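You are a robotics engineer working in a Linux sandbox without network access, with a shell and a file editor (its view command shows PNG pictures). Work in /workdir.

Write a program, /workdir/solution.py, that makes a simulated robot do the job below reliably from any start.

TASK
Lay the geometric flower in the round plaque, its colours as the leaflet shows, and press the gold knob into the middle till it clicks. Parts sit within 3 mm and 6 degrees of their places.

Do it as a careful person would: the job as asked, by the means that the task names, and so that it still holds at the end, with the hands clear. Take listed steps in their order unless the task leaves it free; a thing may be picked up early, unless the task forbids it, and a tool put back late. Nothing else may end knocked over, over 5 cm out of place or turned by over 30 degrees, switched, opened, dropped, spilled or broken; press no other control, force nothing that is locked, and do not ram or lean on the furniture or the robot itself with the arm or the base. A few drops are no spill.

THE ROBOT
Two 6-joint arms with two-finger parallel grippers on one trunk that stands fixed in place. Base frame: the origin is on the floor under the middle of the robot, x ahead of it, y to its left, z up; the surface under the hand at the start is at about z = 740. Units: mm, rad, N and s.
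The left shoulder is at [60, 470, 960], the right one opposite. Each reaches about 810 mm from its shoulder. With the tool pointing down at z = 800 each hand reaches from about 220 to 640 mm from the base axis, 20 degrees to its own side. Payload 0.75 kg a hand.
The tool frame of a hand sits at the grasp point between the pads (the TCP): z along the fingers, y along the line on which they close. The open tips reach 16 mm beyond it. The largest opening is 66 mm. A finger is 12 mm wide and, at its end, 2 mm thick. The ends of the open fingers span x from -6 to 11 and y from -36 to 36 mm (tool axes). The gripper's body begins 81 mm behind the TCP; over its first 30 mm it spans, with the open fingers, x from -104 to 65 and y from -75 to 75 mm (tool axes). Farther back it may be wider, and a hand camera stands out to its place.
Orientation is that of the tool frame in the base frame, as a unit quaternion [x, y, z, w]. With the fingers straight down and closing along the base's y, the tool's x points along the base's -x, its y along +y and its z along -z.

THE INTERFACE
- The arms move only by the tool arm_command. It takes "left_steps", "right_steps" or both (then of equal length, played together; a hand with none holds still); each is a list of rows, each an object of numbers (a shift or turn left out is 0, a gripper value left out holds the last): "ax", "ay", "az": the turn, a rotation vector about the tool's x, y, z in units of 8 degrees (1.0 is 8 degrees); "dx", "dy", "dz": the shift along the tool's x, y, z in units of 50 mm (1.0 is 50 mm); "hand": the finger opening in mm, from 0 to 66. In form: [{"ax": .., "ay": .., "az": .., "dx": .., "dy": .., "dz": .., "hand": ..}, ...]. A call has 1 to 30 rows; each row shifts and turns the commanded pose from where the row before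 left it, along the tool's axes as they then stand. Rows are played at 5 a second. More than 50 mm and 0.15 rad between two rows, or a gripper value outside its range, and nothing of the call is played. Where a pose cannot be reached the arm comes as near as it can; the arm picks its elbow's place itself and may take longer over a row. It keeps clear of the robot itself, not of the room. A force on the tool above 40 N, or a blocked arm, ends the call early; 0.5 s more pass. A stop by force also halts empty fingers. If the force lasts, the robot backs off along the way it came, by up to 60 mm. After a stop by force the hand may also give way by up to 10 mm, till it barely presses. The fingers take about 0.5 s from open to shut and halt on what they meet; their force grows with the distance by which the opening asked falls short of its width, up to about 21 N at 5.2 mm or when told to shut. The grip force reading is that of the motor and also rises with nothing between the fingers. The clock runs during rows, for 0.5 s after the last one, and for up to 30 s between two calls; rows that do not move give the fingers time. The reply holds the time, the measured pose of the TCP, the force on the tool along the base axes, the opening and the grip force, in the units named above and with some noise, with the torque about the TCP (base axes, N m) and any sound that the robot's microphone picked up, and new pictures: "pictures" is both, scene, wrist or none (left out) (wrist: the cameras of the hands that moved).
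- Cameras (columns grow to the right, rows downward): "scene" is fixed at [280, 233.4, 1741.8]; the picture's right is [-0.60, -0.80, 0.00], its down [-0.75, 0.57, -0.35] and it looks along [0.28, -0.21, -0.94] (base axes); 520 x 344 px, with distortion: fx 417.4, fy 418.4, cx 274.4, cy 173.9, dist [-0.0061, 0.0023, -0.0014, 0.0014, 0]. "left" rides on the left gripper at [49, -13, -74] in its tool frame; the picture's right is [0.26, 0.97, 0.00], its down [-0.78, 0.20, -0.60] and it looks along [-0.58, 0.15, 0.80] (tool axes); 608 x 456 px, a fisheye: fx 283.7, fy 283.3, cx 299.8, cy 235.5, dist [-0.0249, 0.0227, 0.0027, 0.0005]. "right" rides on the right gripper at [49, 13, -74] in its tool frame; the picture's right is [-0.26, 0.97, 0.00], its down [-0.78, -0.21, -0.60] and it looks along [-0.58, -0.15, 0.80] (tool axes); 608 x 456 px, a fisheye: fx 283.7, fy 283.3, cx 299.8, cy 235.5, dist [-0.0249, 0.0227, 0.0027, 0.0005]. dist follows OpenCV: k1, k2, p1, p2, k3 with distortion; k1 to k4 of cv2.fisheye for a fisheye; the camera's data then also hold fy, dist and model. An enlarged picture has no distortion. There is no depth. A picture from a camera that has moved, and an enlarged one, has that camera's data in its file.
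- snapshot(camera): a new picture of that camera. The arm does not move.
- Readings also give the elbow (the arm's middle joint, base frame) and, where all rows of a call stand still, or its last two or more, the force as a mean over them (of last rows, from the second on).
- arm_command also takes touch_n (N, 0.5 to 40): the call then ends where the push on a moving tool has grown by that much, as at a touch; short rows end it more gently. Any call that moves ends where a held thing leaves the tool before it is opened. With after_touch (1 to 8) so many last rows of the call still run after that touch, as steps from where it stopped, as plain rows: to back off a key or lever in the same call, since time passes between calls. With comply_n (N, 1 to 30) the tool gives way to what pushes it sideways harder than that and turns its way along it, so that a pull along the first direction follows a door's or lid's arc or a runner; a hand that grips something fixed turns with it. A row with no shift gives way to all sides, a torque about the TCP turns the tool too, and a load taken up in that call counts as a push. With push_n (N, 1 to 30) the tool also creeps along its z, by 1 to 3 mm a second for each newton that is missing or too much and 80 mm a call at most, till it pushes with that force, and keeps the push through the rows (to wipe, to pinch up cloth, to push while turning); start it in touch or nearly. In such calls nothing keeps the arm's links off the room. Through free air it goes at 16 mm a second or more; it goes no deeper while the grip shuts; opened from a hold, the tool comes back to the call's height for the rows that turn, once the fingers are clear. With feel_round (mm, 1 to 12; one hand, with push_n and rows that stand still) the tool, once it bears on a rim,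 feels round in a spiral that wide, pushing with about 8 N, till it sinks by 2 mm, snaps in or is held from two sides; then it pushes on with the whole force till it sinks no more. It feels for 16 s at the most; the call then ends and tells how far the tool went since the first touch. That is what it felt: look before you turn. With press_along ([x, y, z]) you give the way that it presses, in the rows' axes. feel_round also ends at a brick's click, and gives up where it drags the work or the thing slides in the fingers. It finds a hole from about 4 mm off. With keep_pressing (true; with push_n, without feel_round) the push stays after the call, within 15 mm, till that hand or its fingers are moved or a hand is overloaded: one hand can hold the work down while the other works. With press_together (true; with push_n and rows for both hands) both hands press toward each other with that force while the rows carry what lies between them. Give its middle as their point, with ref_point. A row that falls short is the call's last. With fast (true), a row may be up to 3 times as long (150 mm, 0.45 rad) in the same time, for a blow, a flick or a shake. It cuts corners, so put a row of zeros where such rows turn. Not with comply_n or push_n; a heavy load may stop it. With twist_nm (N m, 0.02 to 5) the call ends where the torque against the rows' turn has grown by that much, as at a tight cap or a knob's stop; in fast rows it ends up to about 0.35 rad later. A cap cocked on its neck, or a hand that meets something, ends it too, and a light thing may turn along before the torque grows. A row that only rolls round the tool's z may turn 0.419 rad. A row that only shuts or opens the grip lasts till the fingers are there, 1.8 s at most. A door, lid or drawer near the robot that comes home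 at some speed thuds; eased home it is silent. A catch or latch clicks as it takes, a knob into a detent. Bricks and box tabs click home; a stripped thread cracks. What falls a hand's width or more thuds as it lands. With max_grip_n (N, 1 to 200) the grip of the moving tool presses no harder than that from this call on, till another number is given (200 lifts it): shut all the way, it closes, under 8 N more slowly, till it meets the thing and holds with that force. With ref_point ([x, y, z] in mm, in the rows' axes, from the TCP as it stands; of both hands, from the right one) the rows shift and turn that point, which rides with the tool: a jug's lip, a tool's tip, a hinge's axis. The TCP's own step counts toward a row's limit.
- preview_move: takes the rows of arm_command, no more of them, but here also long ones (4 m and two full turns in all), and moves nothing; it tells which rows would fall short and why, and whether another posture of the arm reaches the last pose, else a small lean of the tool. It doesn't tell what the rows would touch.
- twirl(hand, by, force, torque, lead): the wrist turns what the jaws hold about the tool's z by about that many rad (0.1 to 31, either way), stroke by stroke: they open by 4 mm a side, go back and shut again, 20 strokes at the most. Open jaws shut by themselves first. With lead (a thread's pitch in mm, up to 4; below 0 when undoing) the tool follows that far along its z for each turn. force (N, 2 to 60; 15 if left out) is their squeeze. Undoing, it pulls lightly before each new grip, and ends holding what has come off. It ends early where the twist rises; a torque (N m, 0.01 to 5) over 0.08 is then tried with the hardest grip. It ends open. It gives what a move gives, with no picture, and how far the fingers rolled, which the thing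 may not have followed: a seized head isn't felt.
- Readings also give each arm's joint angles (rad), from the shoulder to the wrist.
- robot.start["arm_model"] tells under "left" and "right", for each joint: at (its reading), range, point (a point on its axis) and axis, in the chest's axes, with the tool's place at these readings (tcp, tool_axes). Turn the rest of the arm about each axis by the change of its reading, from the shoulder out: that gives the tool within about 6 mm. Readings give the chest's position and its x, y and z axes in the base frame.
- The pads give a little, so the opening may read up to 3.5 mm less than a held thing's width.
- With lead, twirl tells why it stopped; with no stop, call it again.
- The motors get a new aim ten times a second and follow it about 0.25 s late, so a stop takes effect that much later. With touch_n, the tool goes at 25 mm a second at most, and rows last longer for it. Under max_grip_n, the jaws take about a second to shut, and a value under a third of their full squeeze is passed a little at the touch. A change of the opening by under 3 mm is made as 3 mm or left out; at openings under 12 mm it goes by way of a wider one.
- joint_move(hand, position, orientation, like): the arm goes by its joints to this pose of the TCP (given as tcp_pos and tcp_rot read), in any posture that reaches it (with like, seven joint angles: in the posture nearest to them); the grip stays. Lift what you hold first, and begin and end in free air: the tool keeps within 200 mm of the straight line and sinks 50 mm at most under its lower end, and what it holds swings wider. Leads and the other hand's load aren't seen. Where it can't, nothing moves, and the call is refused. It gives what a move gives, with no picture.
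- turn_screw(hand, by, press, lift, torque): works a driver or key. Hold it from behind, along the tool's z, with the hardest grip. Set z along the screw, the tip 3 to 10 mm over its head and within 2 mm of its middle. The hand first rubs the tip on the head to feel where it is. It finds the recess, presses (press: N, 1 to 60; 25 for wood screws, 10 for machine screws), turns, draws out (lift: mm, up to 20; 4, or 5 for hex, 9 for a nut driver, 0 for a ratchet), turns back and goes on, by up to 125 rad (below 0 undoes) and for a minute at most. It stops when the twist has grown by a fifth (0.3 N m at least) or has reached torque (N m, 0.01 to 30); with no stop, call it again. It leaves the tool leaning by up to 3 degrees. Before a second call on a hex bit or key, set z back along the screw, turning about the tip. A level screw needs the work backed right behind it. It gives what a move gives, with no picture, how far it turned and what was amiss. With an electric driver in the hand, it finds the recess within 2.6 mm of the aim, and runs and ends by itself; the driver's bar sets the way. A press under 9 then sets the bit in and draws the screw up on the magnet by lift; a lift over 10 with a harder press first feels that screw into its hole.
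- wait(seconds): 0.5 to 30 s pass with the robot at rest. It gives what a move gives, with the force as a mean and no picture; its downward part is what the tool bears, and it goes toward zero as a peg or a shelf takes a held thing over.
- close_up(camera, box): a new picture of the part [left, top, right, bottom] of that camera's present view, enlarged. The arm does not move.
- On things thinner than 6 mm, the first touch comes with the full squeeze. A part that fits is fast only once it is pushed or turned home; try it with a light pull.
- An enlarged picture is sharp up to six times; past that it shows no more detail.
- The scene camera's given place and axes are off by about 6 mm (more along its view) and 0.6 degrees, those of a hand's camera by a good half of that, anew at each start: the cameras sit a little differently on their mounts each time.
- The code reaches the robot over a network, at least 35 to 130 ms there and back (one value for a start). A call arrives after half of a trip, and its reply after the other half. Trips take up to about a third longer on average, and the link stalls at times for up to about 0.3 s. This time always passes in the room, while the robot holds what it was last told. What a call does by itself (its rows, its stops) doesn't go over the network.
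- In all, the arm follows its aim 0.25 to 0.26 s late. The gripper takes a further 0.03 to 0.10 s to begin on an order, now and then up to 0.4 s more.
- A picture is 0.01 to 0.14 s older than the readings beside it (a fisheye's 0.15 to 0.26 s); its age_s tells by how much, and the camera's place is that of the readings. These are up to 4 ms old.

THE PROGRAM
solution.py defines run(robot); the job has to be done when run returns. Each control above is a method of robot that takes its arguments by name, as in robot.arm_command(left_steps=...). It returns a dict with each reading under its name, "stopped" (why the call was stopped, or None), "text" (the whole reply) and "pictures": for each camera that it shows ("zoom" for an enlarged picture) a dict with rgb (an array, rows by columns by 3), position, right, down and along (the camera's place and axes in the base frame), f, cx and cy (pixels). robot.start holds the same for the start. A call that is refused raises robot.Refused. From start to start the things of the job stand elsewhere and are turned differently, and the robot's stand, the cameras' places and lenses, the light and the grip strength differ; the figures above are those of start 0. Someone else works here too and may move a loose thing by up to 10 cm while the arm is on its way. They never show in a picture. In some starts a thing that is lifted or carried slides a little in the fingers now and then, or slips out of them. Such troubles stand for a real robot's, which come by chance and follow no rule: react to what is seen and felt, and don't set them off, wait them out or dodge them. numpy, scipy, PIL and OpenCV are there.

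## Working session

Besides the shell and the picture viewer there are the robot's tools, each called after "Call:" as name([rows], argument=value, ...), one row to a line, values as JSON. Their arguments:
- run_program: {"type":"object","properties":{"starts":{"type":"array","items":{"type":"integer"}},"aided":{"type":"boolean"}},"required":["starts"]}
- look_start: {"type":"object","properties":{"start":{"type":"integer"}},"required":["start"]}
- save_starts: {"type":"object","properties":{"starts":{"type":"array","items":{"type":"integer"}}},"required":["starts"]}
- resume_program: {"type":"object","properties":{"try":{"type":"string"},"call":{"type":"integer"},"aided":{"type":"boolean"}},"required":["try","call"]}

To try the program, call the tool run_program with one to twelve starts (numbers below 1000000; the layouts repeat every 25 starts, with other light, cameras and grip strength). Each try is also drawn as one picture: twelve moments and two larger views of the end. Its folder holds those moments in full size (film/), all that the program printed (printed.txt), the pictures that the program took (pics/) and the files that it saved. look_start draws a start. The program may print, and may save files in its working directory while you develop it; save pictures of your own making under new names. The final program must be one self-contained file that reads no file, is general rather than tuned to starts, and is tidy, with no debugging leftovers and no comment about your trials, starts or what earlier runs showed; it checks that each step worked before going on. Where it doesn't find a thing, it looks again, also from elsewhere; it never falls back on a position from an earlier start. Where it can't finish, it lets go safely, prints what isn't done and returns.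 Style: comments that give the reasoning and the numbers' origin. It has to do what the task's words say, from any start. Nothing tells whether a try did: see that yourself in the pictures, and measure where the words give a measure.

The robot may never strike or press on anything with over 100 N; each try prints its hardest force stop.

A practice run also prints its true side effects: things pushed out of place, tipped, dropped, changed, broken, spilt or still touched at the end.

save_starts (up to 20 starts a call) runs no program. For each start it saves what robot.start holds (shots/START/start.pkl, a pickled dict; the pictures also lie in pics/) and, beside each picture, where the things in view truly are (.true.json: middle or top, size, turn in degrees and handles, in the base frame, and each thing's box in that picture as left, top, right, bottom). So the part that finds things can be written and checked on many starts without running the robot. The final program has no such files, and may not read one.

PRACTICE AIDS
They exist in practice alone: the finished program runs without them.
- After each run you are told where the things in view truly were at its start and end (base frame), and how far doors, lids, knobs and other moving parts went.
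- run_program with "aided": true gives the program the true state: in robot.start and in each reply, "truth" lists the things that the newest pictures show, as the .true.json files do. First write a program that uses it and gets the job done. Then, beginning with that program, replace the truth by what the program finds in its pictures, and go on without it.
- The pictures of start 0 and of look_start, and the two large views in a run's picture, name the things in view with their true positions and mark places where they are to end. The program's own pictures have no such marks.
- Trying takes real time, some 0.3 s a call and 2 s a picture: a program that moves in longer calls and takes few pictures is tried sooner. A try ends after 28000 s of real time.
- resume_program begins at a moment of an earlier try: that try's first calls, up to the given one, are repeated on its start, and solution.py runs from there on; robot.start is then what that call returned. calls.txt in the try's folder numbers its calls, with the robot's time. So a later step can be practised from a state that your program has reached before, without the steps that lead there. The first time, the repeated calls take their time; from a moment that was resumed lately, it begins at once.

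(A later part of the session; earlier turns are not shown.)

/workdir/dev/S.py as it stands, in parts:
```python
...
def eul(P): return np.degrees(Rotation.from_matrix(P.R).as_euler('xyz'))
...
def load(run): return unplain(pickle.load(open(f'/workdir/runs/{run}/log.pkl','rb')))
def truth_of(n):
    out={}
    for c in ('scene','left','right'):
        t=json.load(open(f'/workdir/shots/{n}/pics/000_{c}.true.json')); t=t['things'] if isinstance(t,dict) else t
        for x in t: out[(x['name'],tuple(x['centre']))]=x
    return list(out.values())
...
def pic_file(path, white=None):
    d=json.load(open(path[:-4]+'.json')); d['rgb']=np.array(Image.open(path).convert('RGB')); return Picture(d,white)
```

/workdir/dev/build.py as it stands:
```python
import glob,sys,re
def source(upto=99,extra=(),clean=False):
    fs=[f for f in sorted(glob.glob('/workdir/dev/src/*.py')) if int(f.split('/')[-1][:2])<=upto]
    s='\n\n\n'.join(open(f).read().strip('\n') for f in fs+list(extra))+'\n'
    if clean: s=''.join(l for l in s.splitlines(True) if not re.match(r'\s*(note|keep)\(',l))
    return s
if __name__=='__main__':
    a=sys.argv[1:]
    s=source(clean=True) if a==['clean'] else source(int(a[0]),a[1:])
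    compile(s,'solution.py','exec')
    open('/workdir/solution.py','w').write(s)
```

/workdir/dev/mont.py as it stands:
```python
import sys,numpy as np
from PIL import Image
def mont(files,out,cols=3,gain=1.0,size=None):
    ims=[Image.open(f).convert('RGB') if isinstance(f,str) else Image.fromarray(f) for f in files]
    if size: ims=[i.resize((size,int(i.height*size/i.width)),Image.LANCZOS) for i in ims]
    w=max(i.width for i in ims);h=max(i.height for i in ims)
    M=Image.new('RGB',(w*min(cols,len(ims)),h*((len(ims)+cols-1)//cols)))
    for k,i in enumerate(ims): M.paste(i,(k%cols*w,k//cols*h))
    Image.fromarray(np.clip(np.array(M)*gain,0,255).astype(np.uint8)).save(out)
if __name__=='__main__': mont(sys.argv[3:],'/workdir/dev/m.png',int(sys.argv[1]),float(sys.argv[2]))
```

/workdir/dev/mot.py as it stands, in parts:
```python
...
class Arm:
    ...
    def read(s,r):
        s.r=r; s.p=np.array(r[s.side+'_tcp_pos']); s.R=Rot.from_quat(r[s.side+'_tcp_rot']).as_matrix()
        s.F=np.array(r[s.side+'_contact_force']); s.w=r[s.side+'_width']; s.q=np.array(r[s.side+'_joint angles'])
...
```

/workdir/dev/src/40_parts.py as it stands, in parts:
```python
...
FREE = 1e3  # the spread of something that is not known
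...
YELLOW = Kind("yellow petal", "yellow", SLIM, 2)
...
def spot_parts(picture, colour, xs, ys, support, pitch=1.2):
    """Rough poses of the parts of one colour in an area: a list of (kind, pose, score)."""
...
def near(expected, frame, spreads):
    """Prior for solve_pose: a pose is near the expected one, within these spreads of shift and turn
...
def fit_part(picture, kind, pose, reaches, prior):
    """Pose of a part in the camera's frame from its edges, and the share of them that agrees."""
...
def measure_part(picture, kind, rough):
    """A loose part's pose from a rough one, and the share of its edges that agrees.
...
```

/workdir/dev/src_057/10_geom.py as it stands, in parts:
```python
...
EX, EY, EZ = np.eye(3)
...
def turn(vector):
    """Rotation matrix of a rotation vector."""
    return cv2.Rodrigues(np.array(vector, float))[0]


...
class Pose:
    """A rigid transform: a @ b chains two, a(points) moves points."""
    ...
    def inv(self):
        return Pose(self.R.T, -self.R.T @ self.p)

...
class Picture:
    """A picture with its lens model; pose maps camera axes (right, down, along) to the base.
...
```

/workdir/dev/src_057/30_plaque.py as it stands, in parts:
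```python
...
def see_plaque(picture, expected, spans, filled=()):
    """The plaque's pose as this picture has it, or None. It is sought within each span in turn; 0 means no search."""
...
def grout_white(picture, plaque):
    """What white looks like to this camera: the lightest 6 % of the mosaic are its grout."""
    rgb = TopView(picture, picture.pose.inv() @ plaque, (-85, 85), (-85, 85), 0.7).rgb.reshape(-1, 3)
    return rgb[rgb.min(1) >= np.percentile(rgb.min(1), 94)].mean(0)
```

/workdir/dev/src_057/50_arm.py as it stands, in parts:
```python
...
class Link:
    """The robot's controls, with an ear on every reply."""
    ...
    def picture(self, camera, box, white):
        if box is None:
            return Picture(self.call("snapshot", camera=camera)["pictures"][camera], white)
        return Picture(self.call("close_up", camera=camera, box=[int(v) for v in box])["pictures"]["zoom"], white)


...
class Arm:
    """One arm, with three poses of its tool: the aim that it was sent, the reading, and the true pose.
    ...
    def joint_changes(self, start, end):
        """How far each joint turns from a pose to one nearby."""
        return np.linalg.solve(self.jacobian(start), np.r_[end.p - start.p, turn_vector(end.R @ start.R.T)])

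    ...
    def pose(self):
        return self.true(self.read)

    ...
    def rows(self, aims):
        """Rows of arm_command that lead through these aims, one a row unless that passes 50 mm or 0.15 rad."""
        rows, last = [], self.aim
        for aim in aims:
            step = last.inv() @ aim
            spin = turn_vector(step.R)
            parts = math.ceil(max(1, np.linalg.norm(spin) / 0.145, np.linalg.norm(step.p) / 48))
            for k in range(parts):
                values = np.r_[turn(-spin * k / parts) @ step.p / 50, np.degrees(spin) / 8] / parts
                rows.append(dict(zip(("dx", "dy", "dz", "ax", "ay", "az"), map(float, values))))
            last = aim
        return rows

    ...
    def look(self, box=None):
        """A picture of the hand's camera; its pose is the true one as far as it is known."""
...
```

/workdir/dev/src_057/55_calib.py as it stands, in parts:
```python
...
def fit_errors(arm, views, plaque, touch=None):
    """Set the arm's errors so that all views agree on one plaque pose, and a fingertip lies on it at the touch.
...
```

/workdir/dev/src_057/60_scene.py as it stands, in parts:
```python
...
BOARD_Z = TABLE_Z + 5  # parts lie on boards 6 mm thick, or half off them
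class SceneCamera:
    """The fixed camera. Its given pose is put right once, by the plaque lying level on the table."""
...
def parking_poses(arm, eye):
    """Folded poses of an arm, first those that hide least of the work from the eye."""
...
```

```bash
cd /workdir; f=runs/061_start158/notes.txt; grep -E " dq |ALIGN|pressed" $f | tail -22 | cut -c1-220 | sed -n '8,10p;17,22p'; grep -n -E "PLAN|PUT|TROUBLE|TEXT|pick err|width" $f | cut -c1-200 | head -70
```

```text
29 pressed [1.9, 2.0, 2.8] [2.3, 6.3, -2.7] [-2.6, 3.0, 5.7]
31 left dq [-0.5, -0.21, 0.25, 1.57, -1.51, 1.63] shift [-7.0, -4.4, -2.3] cam [-0.43, 0.01, 0.0] [-2.9, -2.8, 2.3] res [0.8, 1.4, 1.0, 2.0, 1.4, 1.4, 0.9]
37 right dq [1.04, -0.76, 0.89, -1.53, -3.23, 3.05] shift [-8.5, -2.2, -4.2] cam [0.08, -0.14, 0.0] [1.8, 0.6, 0.9] res [0.1]
54 pressed [-0.2, 0.9, -1.1] [1.9, 3.1, 9.4] [-4.9, -3.4, 10.4]
56 right dq [0.6, -0.27, 0.32, -1.57, -3.42, 2.65] shift [-14.0, -0.8, -2.4] cam [0.02, 0.12, 0.0] [1.0, -0.4, 0.6] res [1.1, 1.2, 0.8, 0.9, 1.0, 1.3, 1.0]
59 ALIGN [-10.5, -2.6, 0.0]
70:89 TEXT ["left hand out of reach, approached as far as the arm can: row 2 (row 2: the arm would meet the robot's body; short by 3.0 mm and 0.0 rad)"] ['stopped', 'text', 'time_s', 'chest position',
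71:89 TROUBLE a hand fell short of its way 
83:109 PLAN yellow petal pocket 4 direct True lengthwise False [0.0, -0.14] cost 0.1 opening 41.0
86:115 pick err [-0.1, -0.1, 0.3]
87:117 width 23.9
106:135 PLAN yellow petal pocket 0 direct True lengthwise False [3.14, 0.14] cost 0.1 opening 41.0
109:140 pick err [-1.0, 0.2, -1.0]
110:142 width 23.9
132:163 PLAN yellow petal pocket 2 direct False lengthwise False [3.14, 0.77] cost 5.2 opening 41.0
135:169 pick err [0.4, 0.3, -0.8]
136:171 width 23.9
137:172 PUT DOWN [405.0, 270.0, 740.0] left for left
140:180 PLAN yellow petal pocket 2 direct True lengthwise False [0.0, 0.0] cost 0.0 opening 41.0
143:185 pick err [0.7, -0.6, 1.3]
144:187 width 23.9
163:205 PLAN teal petal pocket 5 direct True lengthwise False [0.0, -0.14] cost 0.1 opening 41.0
166:210 pick err [-0.6, 0.8, -1.5]
167:212 width 23.9
187:231 PLAN teal petal pocket 3 direct True lengthwise False [3.14, 0.0] cost 0.0 opening 41.0
190:236 pick err [-0.1, -0.6, 0.1]
191:238 width 23.9
230:273 PUT DOWN [280.0, 245.0, 740.0] left for left
233:282 PLAN teal petal pocket 3 direct True lengthwise False [0.0, 0.0] cost 0.0 opening 41.0
236:287 pick err [0.4, -0.2, -0.1]
237:289 width 23.9
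257:309 PLAN teal petal pocket 1 direct True lengthwise False [3.14, 0.49] cost 0.8 opening 41.0
260:315 pick err [0.6, 0.4, -1.2]
261:317 width 23.9
287:338 PLAN blue petal pocket 10 direct True lengthwise False [0.0, 0.0] cost 0.5 opening 51.9
296:343 pick err [0.1, 1.0, 1.2]
297:345 width 35.0
319:366 PLAN blue petal pocket 6 direct True lengthwise False [0.0, -0.42] cost 0.7 opening 51.9
328:371 pick err [-0.5, 0.3, -2.5]
329:373 width 35.0
336:380 PUT DOWN [280.0, -245.0, 740.0] right for right
339:388 PLAN blue petal pocket 8 direct True lengthwise False [0.0, 0.0] cost 0.5 opening 51.9
342:393 pick err [-0.1, -0.0, 0.8]
343:395 width 35.0
368:413 PLAN blue petal pocket 6 direct False lengthwise False [3.14, 0.28] cost 3.2 opening 51.9
377:418 pick err [-0.4, -0.2, -0.0]
378:420 width 35.0
379:421 PUT DOWN [405.0, -420.0, 740.0] right for right
382:429 PLAN blue petal pocket 6 direct True lengthwise False [0.0, -0.42] cost 0.5 opening 51.9
385:434 pick err [-1.1, 0.7, 0.3]
386:436 width 35.0
407:456 PLAN green petal pocket 11 direct True lengthwise False [0.0, -0.35] cost 0.4 opening 51.9
410:461 pick err [0.8, 1.6, 1.3]
411:463 width 35.0
439:484 PLAN green petal pocket 7 direct True lengthwise False [0.0, -0.28] cost 0.2 opening 51.9
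448:489 pick err [1.2, 1.2, 0.4]
449:491 width 35.0
497:536 PLAN green petal pocket 9 direct True lengthwise False [3.14, -0.28] cost 0.3 opening 51.9
506:541 pick err [-2.0, -0.3, -2.0]
507:543 width 34.8
544:576 PLAN gold knob pocket 12 direct True lengthwise False [0.0, -0.42] cost 0.5 opening 44.1
547:582 pick err [-1.9, 0.2, -2.4]
548:584 width 26.4
586:624 TEXT ['heard: snap'] ['stopped', 'text', 'time_s', 'chest position', 'chest axes', 'heard', 'pictures']
```

```bash
cd /workdir; ls runs/059_start158/pics | grep png | head -60 | tr '\n' ' '; echo; head -104 runs/059_start158/calls.txt | awk '{printf "%s:%s:%s  ", $1,$2,$4} NR%10==0{print ""}' | sed 's/arm_command/A/g; s/close_up/c/g; s/snapshot/s/g'; echo; cat dev/S.py; ls shots | tr '\n' ' '; cat runs/059_start158/pics/$(ls runs/059_start158/pics | grep left.json | sed -n 2p)
```

```text
000_left.png 000_right.png 000_scene.png 006_scene.png 007_zoom.png 008_scene.png 009_zoom.png 010_zoom.png 011_zoom.png 012_zoom.png 016_left.png 018_left.png 021_left.png 024_left.png 027_left.png 029_left.png 032_left.png 038_left.png 042_scene.png 043_zoom.png 047_right.png 049_right.png 052_right.png 055_right.png 058_right.png 060_right.png 063_right.png 070_right.png 074_scene.png 075_zoom.png 076_scene.png 077_zoom.png 078_scene.png 079_zoom.png 080_zoom.png 081_zoom.png 089_left.png 094_right.png 119_scene.png 120_zoom.png 121_scene.png 122_zoom.png 123_zoom.png 124_zoom.png 127_left.png 131_left.png 139_zoom.png 140_left.png 147_zoom.png 148_left.png 155_zoom.png 156_left.png 169_left.png 173_left.png 181_zoom.png 182_left.png 188_zoom.png 189_left.png 197_zoom.png 198_left.png 
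1:1.0:A  2:1.9:A  3:3.9:A  4:7.3:A  5:7.4:s  6:7.7:c  7:7.8:s  8:7.8:c  9:8.3:c  10:8.6:c  
11:8.9:c  12:11.4:A  13:13.8:A  14:13.9:s  15:16.3:A  16:16.4:s  17:22.2:A  18:22.3:s  19:27.3:A  20:27.4:s  
21:32.4:A  22:32.5:s  23:36.5:A  24:36.6:s  25:40.4:A  26:40.5:s  27:44.4:A  28:45.8:A  29:47.2:A  30:48.5:A  
31:48.6:s  32:50.1:A  33:54.2:A  34:54.2:s  35:54.5:c  36:57.1:A  37:59.3:A  38:59.4:s  39:61.8:A  40:61.9:s  
41:67.7:A  42:67.7:s  43:72.7:A  44:72.8:s  45:77.8:A  46:77.9:s  47:81.9:A  48:82.0:s  49:85.7:A  50:85.7:s  
51:88.6:A  52:90.0:A  53:91.3:A  54:92.7:A  55:94.1:A  56:94.1:s  57:95.5:A  58:98.9:A  59:99.0:s  60:99.3:c  
61:99.4:s  62:99.7:c  63:99.8:s  64:99.8:c  65:100.3:c  66:100.6:c  67:103.1:A  68:107.3:A  69:109.6:A  70:113.8:A  
71:115.6:A  72:115.7:s  73:117.3:A  74:119.5:A  75:121.3:A  76:121.3:s  77:123.0:A  78:125.3:A  79:127.0:A  80:128.6:A  
81:130.2:A  82:131.8:A  83:133.3:A  84:134.9:A  85:136.5:A  86:138.1:A  87:139.6:A  88:141.2:A  89:142.8:A  90:144.4:A  
91:145.9:A  92:147.5:A  93:149.5:A  94:150.9:A  95:154.8:A  96:160.2:A  97:160.3:s  98:160.5:c  99:160.7:s  100:160.8:c  
101:161.1:c  102:161.4:c  103:163.8:A  104:166.2:A  
import build as _b, pickle, json, time, glob, sys
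from PIL import Image
from mont import mont
_s=_b.source(); open('/workdir/dev/_all.py','w').write(_s)
exec(compile(_s,'/workdir/dev/_all.py','exec'))
def note(*a): pass
def keep(*a,**k): pass
def f1(v): return np.round(np.asarray(v, float), 1).tolist()
def f2(v): return np.round(np.asarray(v, float), 2).tolist()
np.set_printoptions(precision=2,suppress=True,linewidth=200)
def eul(P): return np.degrees(Rotation.from_matrix(P.R).as_euler('xyz'))
def unplain(v):
    if isinstance(v,tuple) and len(v) and isinstance(v[0],str) and v[0]=='Pose': return Pose(v[1],v[2])
    if isinstance(v,tuple) and len(v) and isinstance(v[0],str) and v[0]=='Picture':
        p=Picture.__new__(Picture); p.__dict__.update({k:unplain(x) for k,x in v[1].items()}); return p
    if isinstance(v,list): return [unplain(x) for x in v]
    if isinstance(v,dict): return {k:unplain(x) for k,x in v.items()}
    return v
def load(run): return unplain(pickle.load(open(f'/workdir/runs/{run}/log.pkl','rb')))
def truth_of(n):
    out={}
    for c in ('scene','left','right'):
        t=json.load(open(f'/workdir/shots/{n}/pics/000_{c}.true.json')); t=t['things'] if isinstance(t,dict) else t
        for x in t: out[(x['name'],tuple(x['centre']))]=x
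    return list(out.values())
def overlay(pic,kind,pose,im=None,col=(255,0,255),up=1):
    im=(pic.rgb.copy() if up==1 else cv2.resize(pic.rgb,None,fx=up,fy=up,interpolation=cv2.INTER_CUBIC)) if im is None else im
    c=kind.silhouette(pose.inv().p); pts=np.vstack([np.linspace(a,b,5) for a,b in zip(c,np.roll(c,-1,0))])
    uv=(pic.pixels(pose(pts))+.5)*up-.5; cv2.polylines(im,[np.int32(uv*16)],True,col,1,cv2.LINE_AA,4); return im
KN={k.name:k for k in KINDS}
def pic_file(path, white=None):
    d=json.load(open(path[:-4]+'.json')); d['rgb']=np.array(Image.open(path).convert('RGB')); return Picture(d,white)
0 1 10 100 101 102 103 104 105 106 107 108 109 11 110 111 112 113 114 115 116 117 118 119 12 13 14 15 16 17 18 19 2 3 37 4 41 5 6 7 8 9 {"position": [378.3, 130.2, 1009.3], "right": [0.5084, 0.861, 0.0185], "down": [0.6911, -0.4207, 0.5877], "along": [0.5137, -0.2859, -0.8089], "f": 283.7, "cx": 299.8, "cy": 235.5, "fy": 283.3, "dist": [-0.0249, 0.0227, 0.0027, 0.0005], "model": "fisheye", "age_s": 0.201}
```

Call:
save_starts(starts=[158])

```text
shots/158: start.pkl, pics/000_scene.true.json, pics/000_right.true.json, pics/000_left.true.json
```

```bash
cd /workdir/dev; ls ../runs/059_start158/pics | grep png | tail -n +55 | tr '\n' ' '; cat > r158.py <<'E'
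from S import *
import S
S.note = lambda *a: print(*a) if a[0] in ('left','right') else None
class R: start=pickle.load(open('/workdir/shots/158/start.pkl','rb'))
P='/workdir/runs/059_start158/pics/'
link=Link(R); arm=Arm(link,'left'); sc=SceneCamera(link)
q=iter(['006_scene','007_zoom']); link.picture=lambda c,b,w: pic_file(P+next(q)+'.png',w)
plaque,_=sc.plaque(0.0,set()); print(plaque.p, eul(plaque))
q=iter(['016_left','018_left','021_left','024_left','027_left','029_left','032_left','038_left'])
views=[]
for k in range(7):
    pic=arm.look(); seen=see_plaque(pic,plaque,(25,12,0) if views else (75,40,20))
    if arm.white is None: arm.white=grout_white(pic,seen)
    views.append((pic.read,pic.pose.inv()@seen)); m=fit_errors(arm,views,plaque)
pic=arm.look(); seen=see_plaque(pic,plaque,(0,10)); fit_errors(arm,views,plaque,touch=pic.pose.inv()@seen)
print(pic.read.p)
E
python3 r158.py | cut -c1-220; grep -E "^[0-9]+ left dq" ../runs/061_start158/notes.txt | tail -2 | cut -c1-200
```

```text
181_zoom.png 182_left.png 188_zoom.png 189_left.png 197_zoom.png 198_left.png 204_zoom.png 205_left.png 213_zoom.png 214_left.png 216_zoom.png 217_left.png 234_right.png 237_right.png 246_zoom.png 247_right.png 250_zoom.png 251_right.png 261_right.png 266_left.png 269_left.png 281_zoom.png 282_left.png 287_zoom.png 288_left.png 296_zoom.png 297_left.png 300_zoom.png 301_left.png 308_zoom.png 309_left.png 316_zoom.png 317_left.png 331_left.png 334_left.png 343_zoom.png 344_left.png 346_zoom.png 347_left.png 354_zoom.png 355_left.png 357_zoom.png 358_left.png 365_zoom.png 366_left.png 370_zoom.png 371_left.png 387_right.png 390_right.png 397_zoom.png 398_right.png 402_zoom.png 403_right.png 415_right.png 420_left.png 423_left.png [579.74 -61.3  762.  ] [  0.     0.   -24.37]
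left dq [-1.79, 0.37, -0.18, 2.03, -1.56, 0.33] shift [-1.2, -0.2, -1.6] cam [-0.07, -0.05, 0.0] [0.2, -0.3, 0.4] res [0.1]
left dq [-1.57, 0.01, 0.56, 1.65, -2.14, 0.53] shift [-1.4, 1.6, -0.9] cam [-0.39, 0.15, 0.0] [-2.6, -2.2, -0.1] res [1.0, 0.9]
left dq [-1.3, -0.23, 1.12, 1.56, -2.3, 0.85] shift [-1.4, -0.1, -0.3] cam [-0.44, -0.02, 0.0] [-2.7, -3.3, -0.1] res [1.0, 0.7, 0.7]
left dq [-0.4, -0.21, 0.47, 1.57, -1.69, 1.73] shift [-7.8, -5.7, -2.5] cam [-0.46, -0.03, 0.0] [-2.6, -2.5, 0.8] res [1.1, 0.9, 0.9, 0.8]
left dq [-0.6, -0.52, 1.01, 1.56, -1.96, 1.57] shift [-5.5, -4.8, -2.8] cam [-0.47, 0.02, 0.0] [-3.0, -2.9, 0.8] res [1.1, 1.4, 0.8, 1.1, 1.0]
left dq [-0.58, -0.49, 0.38, 1.56, -1.37, 1.55] shift [-6.3, -4.3, -7.8] cam [-0.46, 0.01, 0.0] [-3.1, -3.0, -1.2] res [0.8, 1.7, 1.0, 0.9, 1.3, 2.1]
left dq [-0.46, -0.46, 0.29, 1.57, -1.31, 1.67] shift [-7.1, -5.0, -8.0] cam [-0.45, 0.01, 0.0] [-3.0, -2.8, -1.2] res [1.1, 1.6, 1.0, 0.7, 1.5, 2.1, 0.9]
left dq [-0.54, -0.47, 0.25, 1.57, -1.27, 1.59] shift [-6.6, -4.5, -4.6] cam [-0.45, 0.02, 0.0] [-2.9, -2.9, 2.4] res [1.4, 1.7, 1.0, 1.7, 1.6, 2.1, 1.2]
[501.65  -9.81 782.43]
26 left dq [-0.45, -0.18, 0.29, 1.57, -1.57, 1.69] shift [-7.4, -4.8, -5.8] cam [-0.43, 0.01, 0.0] [-3.0, -2.7, -1.6] res [0.8, 1.6, 1.0, 1.2, 1.3, 1.0, 0.6]
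31 left dq [-0.5, -0.21, 0.25, 1.57, -1.51, 1.63] shift [-7.0, -4.4, -2.3] cam [-0.43, 0.01, 0.0] [-2.9, -2.8, 2.3] res [0.8, 1.4, 1.0, 2.0, 1.4, 1.4, 0.9]
```

```bash
cd /workdir; cat > solution.py <<'E'
def run(robot):
    s = robot.start
    print([l for l in s['text'].split('\n') if 'tcp' in l or 'reach' in l])
E
cd dev; cat > sagstat.py <<'E'
from S import *
import sys
class R: start=pickle.load(open('/workdir/shots/158/start.pkl','rb'))
link=Link(R); arms={s:Arm(link,s) for s in ('left','right')}
for a in arms.values(): print(a.side,[p.p for p in parking_poses(a,Picture(R.start['pictures']['scene']).pose.p)][:1])
for run in sorted(glob.glob('/workdir/runs/05[47]_*')+glob.glob('/workdir/runs/061_*')):
    L=[e for e in load(run.split('/')[-1]) if e['tag']=='steer' and e['force'] is None]
    out=[]
    for s,a in arms.items():
        J=np.array([a.joint_changes(e['aim'],e['read']) for e in L if e['side']==s])
        out.append(f"{s} med {np.median(J,0)} max {abs(J).max():.3f}")
    print(run[-12:],*out)
E
python3 sagstat.py
```

```text
left [array([ 279.9,  470. , 1040. ])]
right [array([ 135.14, -263.27, 1040.  ])]
054_start105 left med [-0.    0.01 -0.01 -0.    0.   -0.  ] max 0.044 right med [-0.  0. -0.  0.  0. -0.] max 0.039
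054_start109 left med [-0.    0.   -0.01 -0.    0.01 -0.  ] max 0.057 right med [-0.    0.01  0.02 -0.02 -0.01  0.  ] max 0.085
054_start111 left med [ 0.    0.01  0.02  0.01 -0.01 -0.  ] max 0.045 right med [ 0.    0.01 -0.01  0.01  0.   -0.  ] max 0.047
054_start114 left med [-0.  0. -0. -0. -0.  0.] max 0.045 right med [ 0.  0. -0.  0.  0. -0.] max 0.046
054_start115 left med [-0.   -0.   -0.   -0.    0.01  0.  ] max 0.039 right med [-0.    0.   -0.    0.01  0.   -0.  ] max 0.040
054_start116 left med [ 0. -0.  0. -0.  0.  0.] max 0.036 right med [ 0. -0. -0.  0.  0.  0.] max 0.044
054_start121 left med [-0.    0.01 -0.02  0.    0.01 -0.  ] max 0.073 right med [ 0.    0.   -0.01  0.01  0.01 -0.  ] max 0.049
054_start122 left med [ 0.    0.01 -0.01  0.    0.   -0.  ] max 0.047 right med [ 0.    0.01 -0.02  0.    0.01 -0.  ] max 0.069
054_start123 left med [-0.   -0.   -0.    0.    0.01 -0.  ] max 0.048 right med [ 0. -0. -0.  0.  0. -0.] max 0.040
054_start127 left med [-0.  0. -0. -0.  0.  0.] max 0.038 right med [ 0.    0.   -0.    0.01  0.    0.  ] max 0.042
054_start133 left med [-0.   -0.    0.    0.01  0.   -0.01] max 0.101 right med [ 0.    0.01  0.01 -0.01  0.    0.  ] max 0.140
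054_start135 left med [-0.    0.01 -0.01 -0.    0.    0.  ] max 0.055 right med [-0.  0. -0.  0.  0. -0.] max 0.040
057_start115 left med [-0. -0.  0. -0.  0.  0.] max 0.036 right med [ 0.    0.   -0.01  0.    0.    0.  ] max 0.051
057_start117 left med [ 0.    0.01  0.   -0.    0.    0.  ] max 0.047 right med [-0.  0. -0.  0.  0.  0.] max 0.041
057_start118 left med [-0.    0.   -0.01  0.    0.01 -0.  ] max 0.042 right med [-0.   -0.    0.    0.01 -0.   -0.01] max 0.043
057_start119 left med [-0. -0. -0. -0.  0.  0.] max 0.039 right med [-0.    0.01 -0.01  0.01  0.   -0.01] max 0.045
057_start120 left med [-0.  0. -0.  0. -0. -0.] max 0.042 right med [ 0.    0.   -0.01  0.    0.01  0.  ] max 0.046
057_start121 left med [-0.    0.01  0.01 -0.    0.   -0.  ] max 0.050 right med [-0.  0.  0.  0. -0.  0.] max 0.055
057_start124 left med [ 0.   -0.   -0.01  0.    0.01  0.  ] max 0.050 right med [-0.01 -0.02  0.09  0.01 -0.08 -0.  ] max 0.177
057_start125 left med [ 0.  0. -0. -0.  0.  0.] max 0.058 right med [ 0.   -0.01  0.   -0.    0.    0.  ] max 0.031
057_start126 left med [-0.    0.01  0.    0.    0.   -0.  ] max 0.056 right med [-0.   -0.   -0.    0.    0.01 -0.  ] max 0.044
057_start133 left med [-0.    0.01  0.01  0.   -0.   -0.  ] max 0.099 right med [-0.    0.01  0.01  0.    0.   -0.  ] max 0.085
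061_start158 left med [-0.    0.01  0.01 -0.   -0.   -0.  ] max 0.133 right med [-0.    0.01  0.   -0.    0.    0.  ] max 0.066
```

Call:
resume_program(try="059_start158", call=96)

```text
start 158: the program ran to its end; ended at 160 s after 0 calls; force stops 0; side effects: none; picture: runs/063_start158/film.png
truly, at the start (base frame, mm): round plaque middle [583.0, -59.0, 751.0], turned 96.0 degrees; yellow petal middle [528.0, 269.0, 754.0], turned 7.0 degrees; teal petal middle [528.0, 205.0, 754.0], turned -5.0 degrees; yellow petal middle [614.0, 269.0, 754.0], turned -8.0 degrees; teal petal middle [528.0, 141.0, 754.0], turned 3.0 degrees; yellow petal middle [682.0, 111.0, 754.0], turned -18.0 degrees; teal petal middle [656.0, 186.0, 754.0], turned 156.0 degrees; blue petal middle [477.0, -415.0, 753.0], turned -118.0 degrees; green petal middle [587.0, -421.0, 753.0], turned -13.0 degrees; blue petal middle [592.0, -239.0, 754.0], turned 99.0 degrees; green petal middle [629.0, -333.0, 754.0], turned 74.0 degrees; blue petal middle [673.0, -426.0, 752.0], turned -178.0 degrees; green petal middle [507.0, -233.0, 754.0], turned 11.0 degrees; gold knob middle [681.0, 290.0, 756.0], turned 43.0 degrees; wide petal board middle [598.0, -315.0, 743.0], turned -90.0 degrees
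truly, at the end (base frame, mm): round plaque middle [361.0, 1.0, 751.0], turned 96.0 degrees; yellow petal middle [528.0, 269.0, 754.0], turned 7.0 degrees; teal petal middle [528.0, 205.0, 754.0], turned -5.0 degrees; yellow petal middle [614.0, 269.0, 754.0], turned -8.0 degrees; teal petal middle [528.0, 141.0, 754.0], turned 3.0 degrees; yellow petal middle [682.0, 111.0, 754.0], turned -18.0 degrees; teal petal middle [656.0, 186.0, 754.0], turned 156.0 degrees; blue petal middle [477.0, -415.0, 753.0], turned -118.0 degrees; green petal middle [587.0, -421.0, 753.0], turned -13.0 degrees; blue petal middle [592.0, -239.0, 754.0], turned 99.0 degrees; green petal middle [629.0, -333.0, 754.0], turned 74.0 degrees; blue petal middle [673.0, -426.0, 752.0], turned -178.0 degrees; green petal middle [507.0, -233.0, 754.0], turned 11.0 degrees; gold knob middle [681.0, 290.0, 756.0], turned 43.0 degrees
['left_tcp_pos: [292.2, 465.3, 1034.4]', 'left_tcp_rot: [-0.001, 1.0, 0.004, -0.006]', 'right_tcp_pos: [135.7, -262.9, 1037.1]', 'right_tcp_rot: [-0.571, 0.821, -0.002, 0.0]']
```

View /workdir/runs/059_start148/film.png

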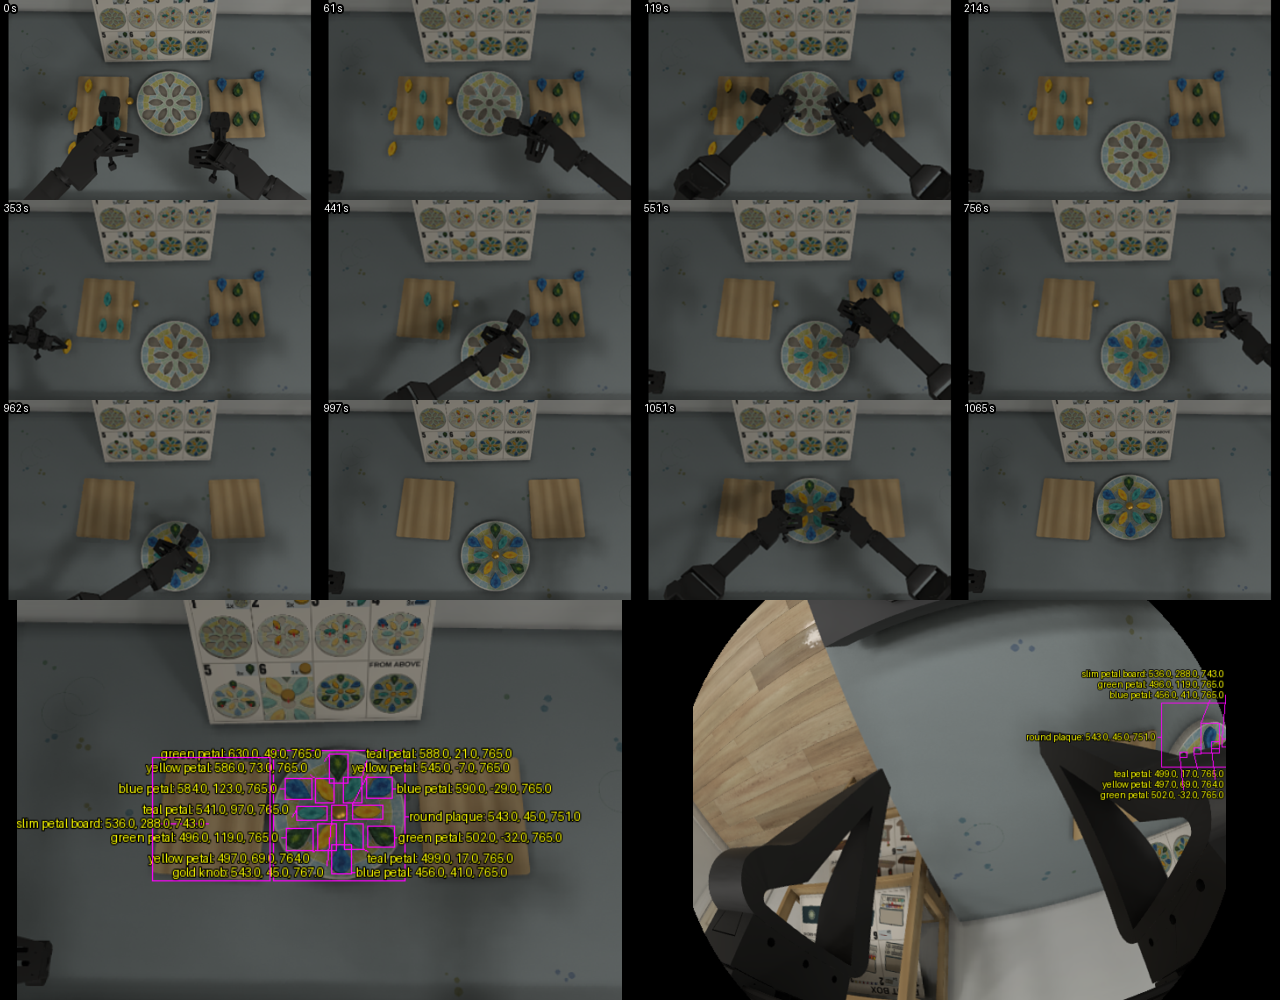

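```bash
cd /workdir; cat dev/inj.py | head -50; grep -B1 -A1 joint_move runs/061_start158/calls.txt | head; cat dev/mont.py; for s in 143 152 148; do ls runs/059_start$s/pics | grep scene.png | tr '\n' ' '; echo; done
```

```text
_insert = insert; COUNT = [0]
def insert(table, arm, seat):
    ok = _insert(table, arm, seat)
    if ok:
        COUNT[0] += 1
        if COUNT[0] in (2, 4, 9, 11):
            table.let_go(arm)
            if COUNT[0] in (4, 11): table.unsure.clear()
            raise Trouble(f'injected {COUNT[0]}')
    return ok
95 155.2 s arm_command
96 156.1 s joint_move
97 157.4 s arm_command
98 162.6 s arm_command
99 163.4 s joint_move
100 164.6 s arm_command
import sys,numpy as np
from PIL import Image
def mont(files,out,cols=3,gain=1.0,size=None):
    ims=[Image.open(f).convert('RGB') if isinstance(f,str) else Image.fromarray(f) for f in files]
    if size: ims=[i.resize((size,int(i.height*size/i.width)),Image.LANCZOS) for i in ims]
    w=max(i.width for i in ims);h=max(i.height for i in ims)
    M=Image.new('RGB',(w*min(cols,len(ims)),h*((len(ims)+cols-1)//cols)))
    for k,i in enumerate(ims): M.paste(i,(k%cols*w,k//cols*h))
    Image.fromarray(np.clip(np.array(M)*gain,0,255).astype(np.uint8)).save(out)
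if __name__=='__main__': mont(sys.argv[3:],'/workdir/dev/m.png',int(sys.argv[1]),float(sys.argv[2]))
000_scene.png 006_scene.png 008_scene.png 046_scene.png 048_scene.png 082_scene.png 112_scene.png 114_scene.png 116_scene.png 147_scene.png 149_scene.png 477_scene.png 479_scene.png 541_scene.png 543_scene.png 578_scene.png 580_scene.png 595_scene.png 597_scene.png 601_scene.png 603_scene.png 641_scene.png 643_scene.png 
000_scene.png 006_scene.png 008_scene.png 036_scene.png 038_scene.png 073_scene.png 101_scene.png 103_scene.png 105_scene.png 136_scene.png 138_scene.png 507_scene.png 509_scene.png 544_scene.png 546_scene.png 562_scene.png 564_scene.png 568_scene.png 570_scene.png 605_scene.png 607_scene.png 
000_scene.png 006_scene.png 008_scene.png 043_scene.png 073_scene.png 075_scene.png 077_scene.png 114_scene.png 116_scene.png 162_scene.png 164_scene.png 218_scene.png 220_scene.png 274_scene.png 276_scene.png 644_scene.png 646_scene.png 683_scene.png 685_scene.png 702_scene.png 704_scene.png 708_scene.png 710_scene.png 752_scene.png 754_scene.png 
```

```bash
cd /workdir/dev; P=../runs/059_start148/pics; ls $P | grep png | awk -F_ '$1>=160 && $1<=300' | tr '\n' ' '; python3 - <<'E'
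from mont import mont
R='/workdir/runs/059_start'
mont([R+'143/pics/006_scene.png',R+'143/pics/046_scene.png',R+'143/pics/643_scene.png',R+'152/pics/006_scene.png',R+'152/pics/036_scene.png',R+'152/pics/607_scene.png',R+'148/pics/162_scene.png',R+'148/pics/218_scene.png',R+'148/pics/274_scene.png'],'m.png',3,1.4,420)
E
```

```text
162_scene.png 163_zoom.png 164_scene.png 165_zoom.png 166_zoom.png 167_zoom.png 170_left.png 174_left.png 182_zoom.png 183_left.png 186_zoom.png 187_left.png 198_left.png 200_left.png 204_left.png 218_scene.png 219_zoom.png 220_scene.png 221_zoom.png 222_zoom.png 223_zoom.png 226_left.png 228_left.png 230_left.png 235_right.png 237_right.png 239_right.png 243_left.png 245_left.png 274_scene.png 275_zoom.png 276_scene.png 277_zoom.png 278_zoom.png 279_zoom.png 282_left.png 285_left.png 293_zoom.png 294_left.png 297_zoom.png 298_left.png 
```

View /workdir/dev/m.png

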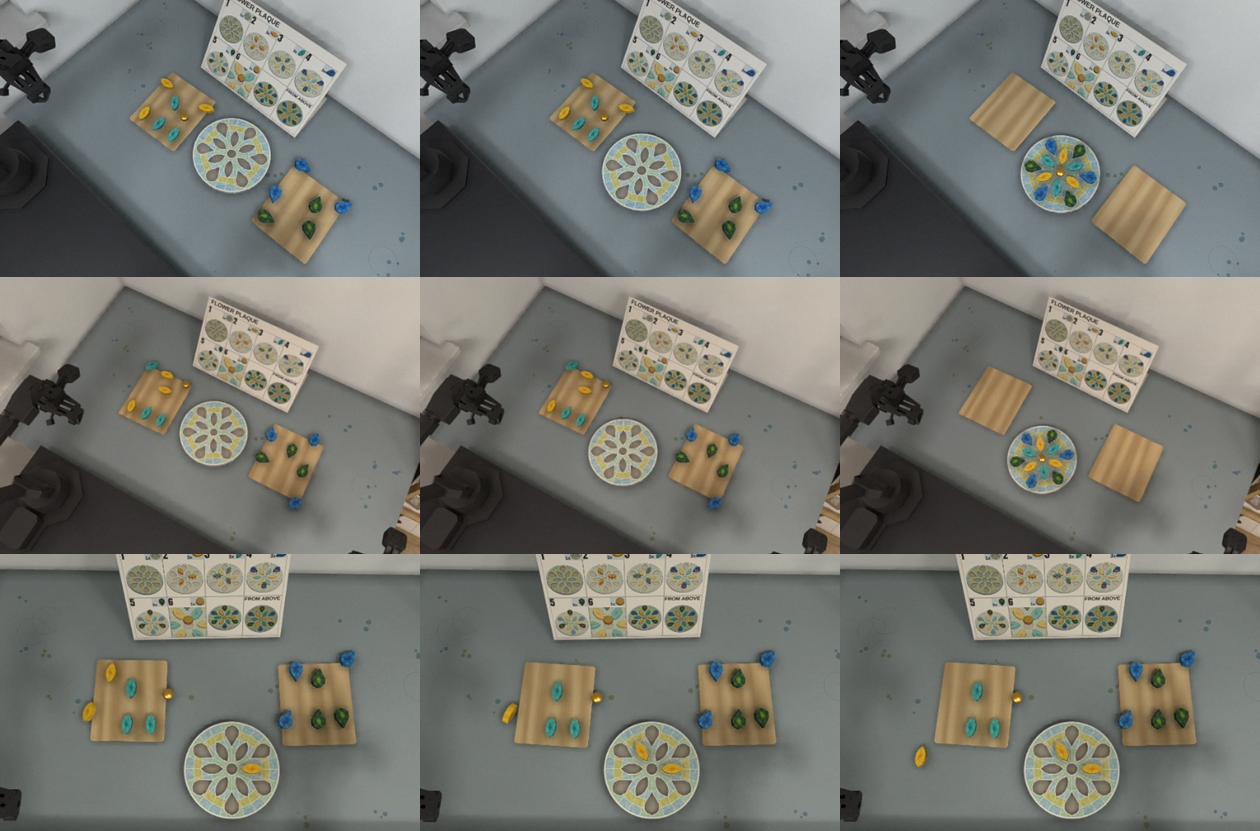

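```bash
cd /workdir/dev; cat > tilt.py <<'E'
import re,glob,ast
for f in sorted(glob.glob('/workdir/runs/05[3-7]_*/notes.txt')+glob.glob('/workdir/runs/06*/notes.txt')):
    L=open(f).read().split('\n'); last=plan=None
    for i,l in enumerate(L):
        m=re.match(r'\d+ find (.*?) (\[.*?\]) (\[.*?\]) ([\d.]+)',l)
        if m: last=m
        if ' PLAN ' in l: plan=l
        if ' width ' in l and last and plan:
            e=ast.literal_eval(last[3])
            if abs(e[0])>9 and 'knob' not in last[1]:
                nxt=[x for x in L[i+1:i+3] if 'TROUBLE' in x]
                print(f.split('/')[-2],last[1],last[2],e,last[4],re.search(r'lengthwise.*',plan)[0][11:],l.split()[-1],nxt[0][:60] if nxt else '')
            plan=None
E
python3 tilt.py; python3 - <<'E'
from mont import mont
R='/workdir/runs/059_start148/pics/'
mont([R+'200_left.png',R+'204_left.png'],'m.png',2,1.5)
E
```

```text
053_start101 green petal [443.3, -366.1, 744.9] [-15.7, -12.3, 88.3] 0.83 False [0.0, -0.07] cost 0.5 opening 51.9 35.0 
053_start104 green petal [671.8, -395.6, 740.6] [16.9, -1.0, 93.0] 0.91 True [3.14, 0.49] cost 6.9 opening 66.0 54.6 
053_start108 blue petal [676.2, -421.6, 741.3] [-10.8, -0.8, -178.5] 0.95 False [3.14, 0.28] cost 3.2 opening 51.9 35.0 
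053_start108 green petal [605.7, -418.8, 741.6] [13.8, 4.3, -12.4] 0.98 False [0.0, -0.28] cost 0.2 opening 51.9 35.0 
053_start83 blue petal [484.0, -421.7, 740.8] [9.9, 6.7, -118.0] 0.92 False [0.0, 0.0] cost 0.5 opening 51.9 35.0 
053_start83 blue petal [675.6, -423.8, 741.6] [-11.2, -1.0, -178.7] 0.92 False [3.14, 0.28] cost 3.2 opening 51.9 35.0 
053_start83 green petal [605.1, -420.8, 741.2] [12.8, 5.2, -12.7] 0.94 False [0.0, -0.28] cost 0.2 opening 51.9 34.8 
053_start95 green petal [659.4, -184.6, 745.9] [15.7, -9.7, 120.9] 0.9 True [3.14, 0.7] cost 7.8 opening 66.0 54.5 
053_start96 yellow petal [675.0, 232.3, 744.6] [19.7, -2.9, 91.4] 0.91 True [0.0, 0.77] cost 8.2 opening 66.0 54.6 
053_start96 green petal [676.4, -302.9, 744.1] [-13.0, 4.8, -60.7] 0.8 True [0.0, -0.56] cost 7.1 opening 66.0 54.6 
053_start98 yellow petal [497.6, 410.3, 736.7] [10.0, -11.5, 150.7] 0.66 False [0.0, 0.0] cost 0.0 opening 41.0 24.0 
053_start99 blue petal [647.1, -355.1, 744.1] [-10.1, 6.6, -68.0] 0.93 False [0.0, -0.42] cost 2.7 opening 53.7 35.7 
054_start105 teal petal [558.2, 307.2, 742.8] [-17.7, -1.5, 3.1] 0.89 False [0.0, 0.0] cost 0.0 opening 41.0 23.8 
054_start111 green petal [417.8, -340.4, 742.0] [-10.0, -5.2, 67.4] 0.93 False [3.14, 0.0] cost 1.0 opening 51.9 35.0 
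054_start114 teal petal [632.5, 411.3, 743.5] [-10.0, 8.2, 40.9] 0.93 False [0.0, -0.07] cost 0.0 opening 41.0 23.8 
054_start115 blue petal [575.0, -370.4, 742.0] [-10.7, 4.2, -140.9] 0.86 False [0.0, -0.28] cost 0.2 opening 51.9 35.0 
054_start122 green petal [490.6, -314.9, 744.2] [-10.1, -6.2, 142.8] 0.75 False [0.0, -0.35] cost 0.4 opening 51.9 35.0 
054_start123 blue petal [666.2, -297.7, 745.6] [9.4, -9.9, 135.5] 0.98 False [3.14, 0.42] cost 4.0 opening 54.5 38.1 
054_start133 blue petal [484.8, -419.8, 742.2] [10.4, 9.9, -117.7] 1.0 False [0.0, -0.35] cost 0.4 opening 51.9 16.1 426 TROUBLE a blue petal did not come between the fingers 
054_start133 green petal [614.0, -429.4, 739.9] [11.5, 3.2, -13.3] 0.84 False [0.0, -0.21] cost 0.1 opening 51.9 35.0 
057_start117 green petal [668.6, -164.4, 745.0] [15.3, -5.3, 109.0] 0.87 True [3.14, 0.77] cost 8.1 opening 66.0 54.5 467 TROUBLE stopped in row 5 (right hand): the held thing le
057_start118 blue petal [674.4, -145.6, 744.0] [13.3, 0.0, 92.2] 0.96 True [3.14, 0.98] cost 9.0 opening 66.0 54.6 
057_start119 blue petal [665.0, -246.4, 743.1] [14.8, -3.1, 104.0] 0.93 True [3.14, 0.63] cost 7.3 opening 66.0 54.6 
057_start120 green petal [662.1, -178.6, 746.0] [15.4, -9.4, 121.6] 0.89 True [3.14, 0.77] cost 8.0 opening 66.0 54.2 
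057_start124 blue petal [651.0, -350.0, 744.9] [-10.4, 6.5, -67.4] 0.97 False [0.0, -0.42] cost 2.8 opening 53.7 35.1 
057_start126 green petal [445.4, -367.4, 742.5] [-15.3, -3.3, 84.3] 0.92 False [3.14, 0.07] cost 1.0 opening 51.9 35.0 
057_start133 blue petal [677.5, -419.6, 741.6] [-11.9, -1.1, -178.1] 0.98 False [3.14, 0.28] cost 3.2 opening 51.9 35.0 
057_start133 green petal [607.2, -417.0, 741.3] [13.1, 4.9, -12.6] 0.93 False [0.0, -0.28] cost 0.2 opening 51.9 35.2 
061_start158 blue petal [674.5, -422.7, 741.4] [-11.1, -0.8, -178.7] 0.97 False [3.14, 0.28] cost 3.2 opening 51.9 35.0 
061_start158 green petal [603.8, -420.2, 741.6] [13.3, 4.4, -12.6] 0.94 False [0.0, -0.28] cost 0.2 opening 51.9 35.0 
```

View /workdir/dev/m.png

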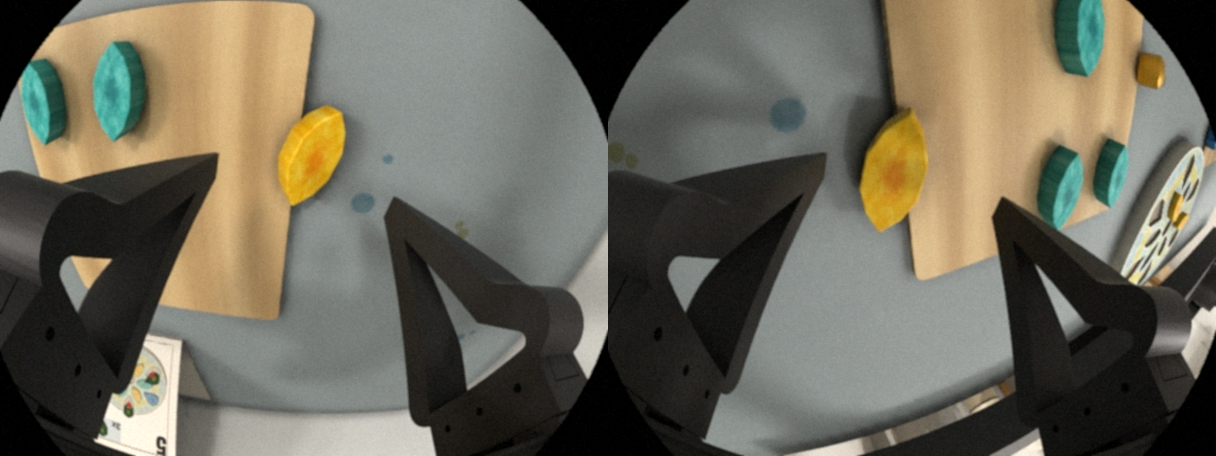

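Call:
save_starts(starts=[148])

```text
shots/148: start.pkl, pics/000_scene.true.json, pics/000_right.true.json, pics/000_left.true.json
```

```bash
cd /workdir/dev; cat > replay.py <<'E'
from S import *
import S, os
def calibrated(run, start, side):
    class R: pass
    R.start=pickle.load(open(f'/workdir/shots/{start}/start.pkl','rb'))
    P=f'/workdir/runs/{run}/pics/'; names=sorted(f[:-4] for f in os.listdir(P) if f.endswith('.png') and not f.startswith('000'))
    link=Link(R); arm=Arm(link,side); sc=SceneCamera(link)
    q=[iter(names[:2])]; link.picture=lambda c,b,w: pic_file(P+next(q[0])+'.png',w)
    plaque,_=sc.plaque(0.0,set())
    q[0]=iter([n for n in names if n.endswith(side)]); views=[]
    for k in range(7):
        pic=arm.look(); seen=see_plaque(pic,plaque,(25,12,0) if views else (75,40,20))
        if arm.white is None: arm.white=grout_white(pic,seen)
        views.append((pic.read,pic.pose.inv()@seen)); fit_errors(arm,views,plaque)
    pic=arm.look(); seen=see_plaque(pic,plaque,(0,10)); fit_errors(arm,views,plaque,touch=pic.pose.inv()@seen)
    def look(name):
        q[0]=iter([name]); return arm.look()
    return arm, look
if __name__=='__main__':
    arm,look=calibrated('059_start148',148,'left')
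    for name in ('198_left','200_left','204_left'):
        pic=look(name)
        sp=[p for k,p,_ in spot_parts(pic,'yellow',(440,580),(340,480),BOARD_Z)]
        for rough in sp:
            p,s=measure_part(pic,YELLOW,rough); print(name,'now',p.p,eul(p),round(s,2))
            p,s=measure_part(pic,YELLOW,p); print(name,'again',p.p,eul(p),round(s,2))
            tc=pic.pose.inv()
            for roll in (-0.4,0.4):
                st=tc@rough@Pose(p=EZ*8)@Pose(turn(EX*roll))@Pose(p=-EZ*8)
                p,s=fit_part(pic,YELLOW,st,(7,5,3),near(st,tc.R,(FREE,FREE,0.4,0.01,0.01,FREE)))
                p,s=fit_part(pic,YELLOW,p,(3,2.5,1.5,1,0.7,0.5),near(p,tc.R,(FREE,FREE,6,0.2,0.2,FREE)))
                p=pic.pose@p; print('    roll',roll,p.p,eul(p),round(s,2))
E
python3 replay.py; python3 -c "
from S import *
for t in truth_of(148):
    if 'yellow' in t['name'] or 'slim' in t['name']: print({k:v for k,v in t.items() if k!='box'})"
```

```text
200_left now [500.09 409.15 742.35] [ 19.3    7.59 161.76] 0.95
200_left again [500.1  409.15 742.3 ] [ 19.32   7.62 161.76] 0.95
    roll -0.4 [496.46 414.2  754.05] [-16.97   4.02 165.93] 0.68
    roll 0.4 [500.11 409.12 742.26] [ 19.58   7.61 161.77] 0.95
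204_left now [491.86 409.24 732.28] [  0.01   0.   155.55] 0.59
204_left again [491.86 409.25 732.31] [  0.01   0.   155.56] 0.59
    roll -0.4 [491.5  409.15 731.73] [ -0.44  -6.95 152.98] 0.59
    roll 0.4 [499.04 407.66 743.55] [ 22.29   6.71 162.91] 0.71
{'name': 'yellow petal', 'centre': [381.0, 402.0, 748.0], 'size': [56.0, 25.0, 17.0], 'yaw': 166.0, 'tilt': 0, 'foot_top_z': [740.0, 757.0]}
{'name': 'yellow petal', 'centre': [621.0, 359.0, 754.0], 'size': [56.0, 25.0, 17.0], 'yaw': -7.0, 'tilt': 0, 'foot_top_z': [746.0, 763.0]}
{'name': 'yellow petal', 'centre': [511.0, 411.0, 753.0], 'size': [56.0, 25.0, 17.0], 'yaw': 161.0, 'tilt': 21, 'foot_top_z': [737.0, 768.0]}
{'name': 'slim petal board', 'centre': [548.0, 305.0, 743.0], 'size': [200.0, 230.0, 6.0], 'yaw': -90.0, 'tilt': 0, 'foot_top_z': [740.0, 746.0]}
```

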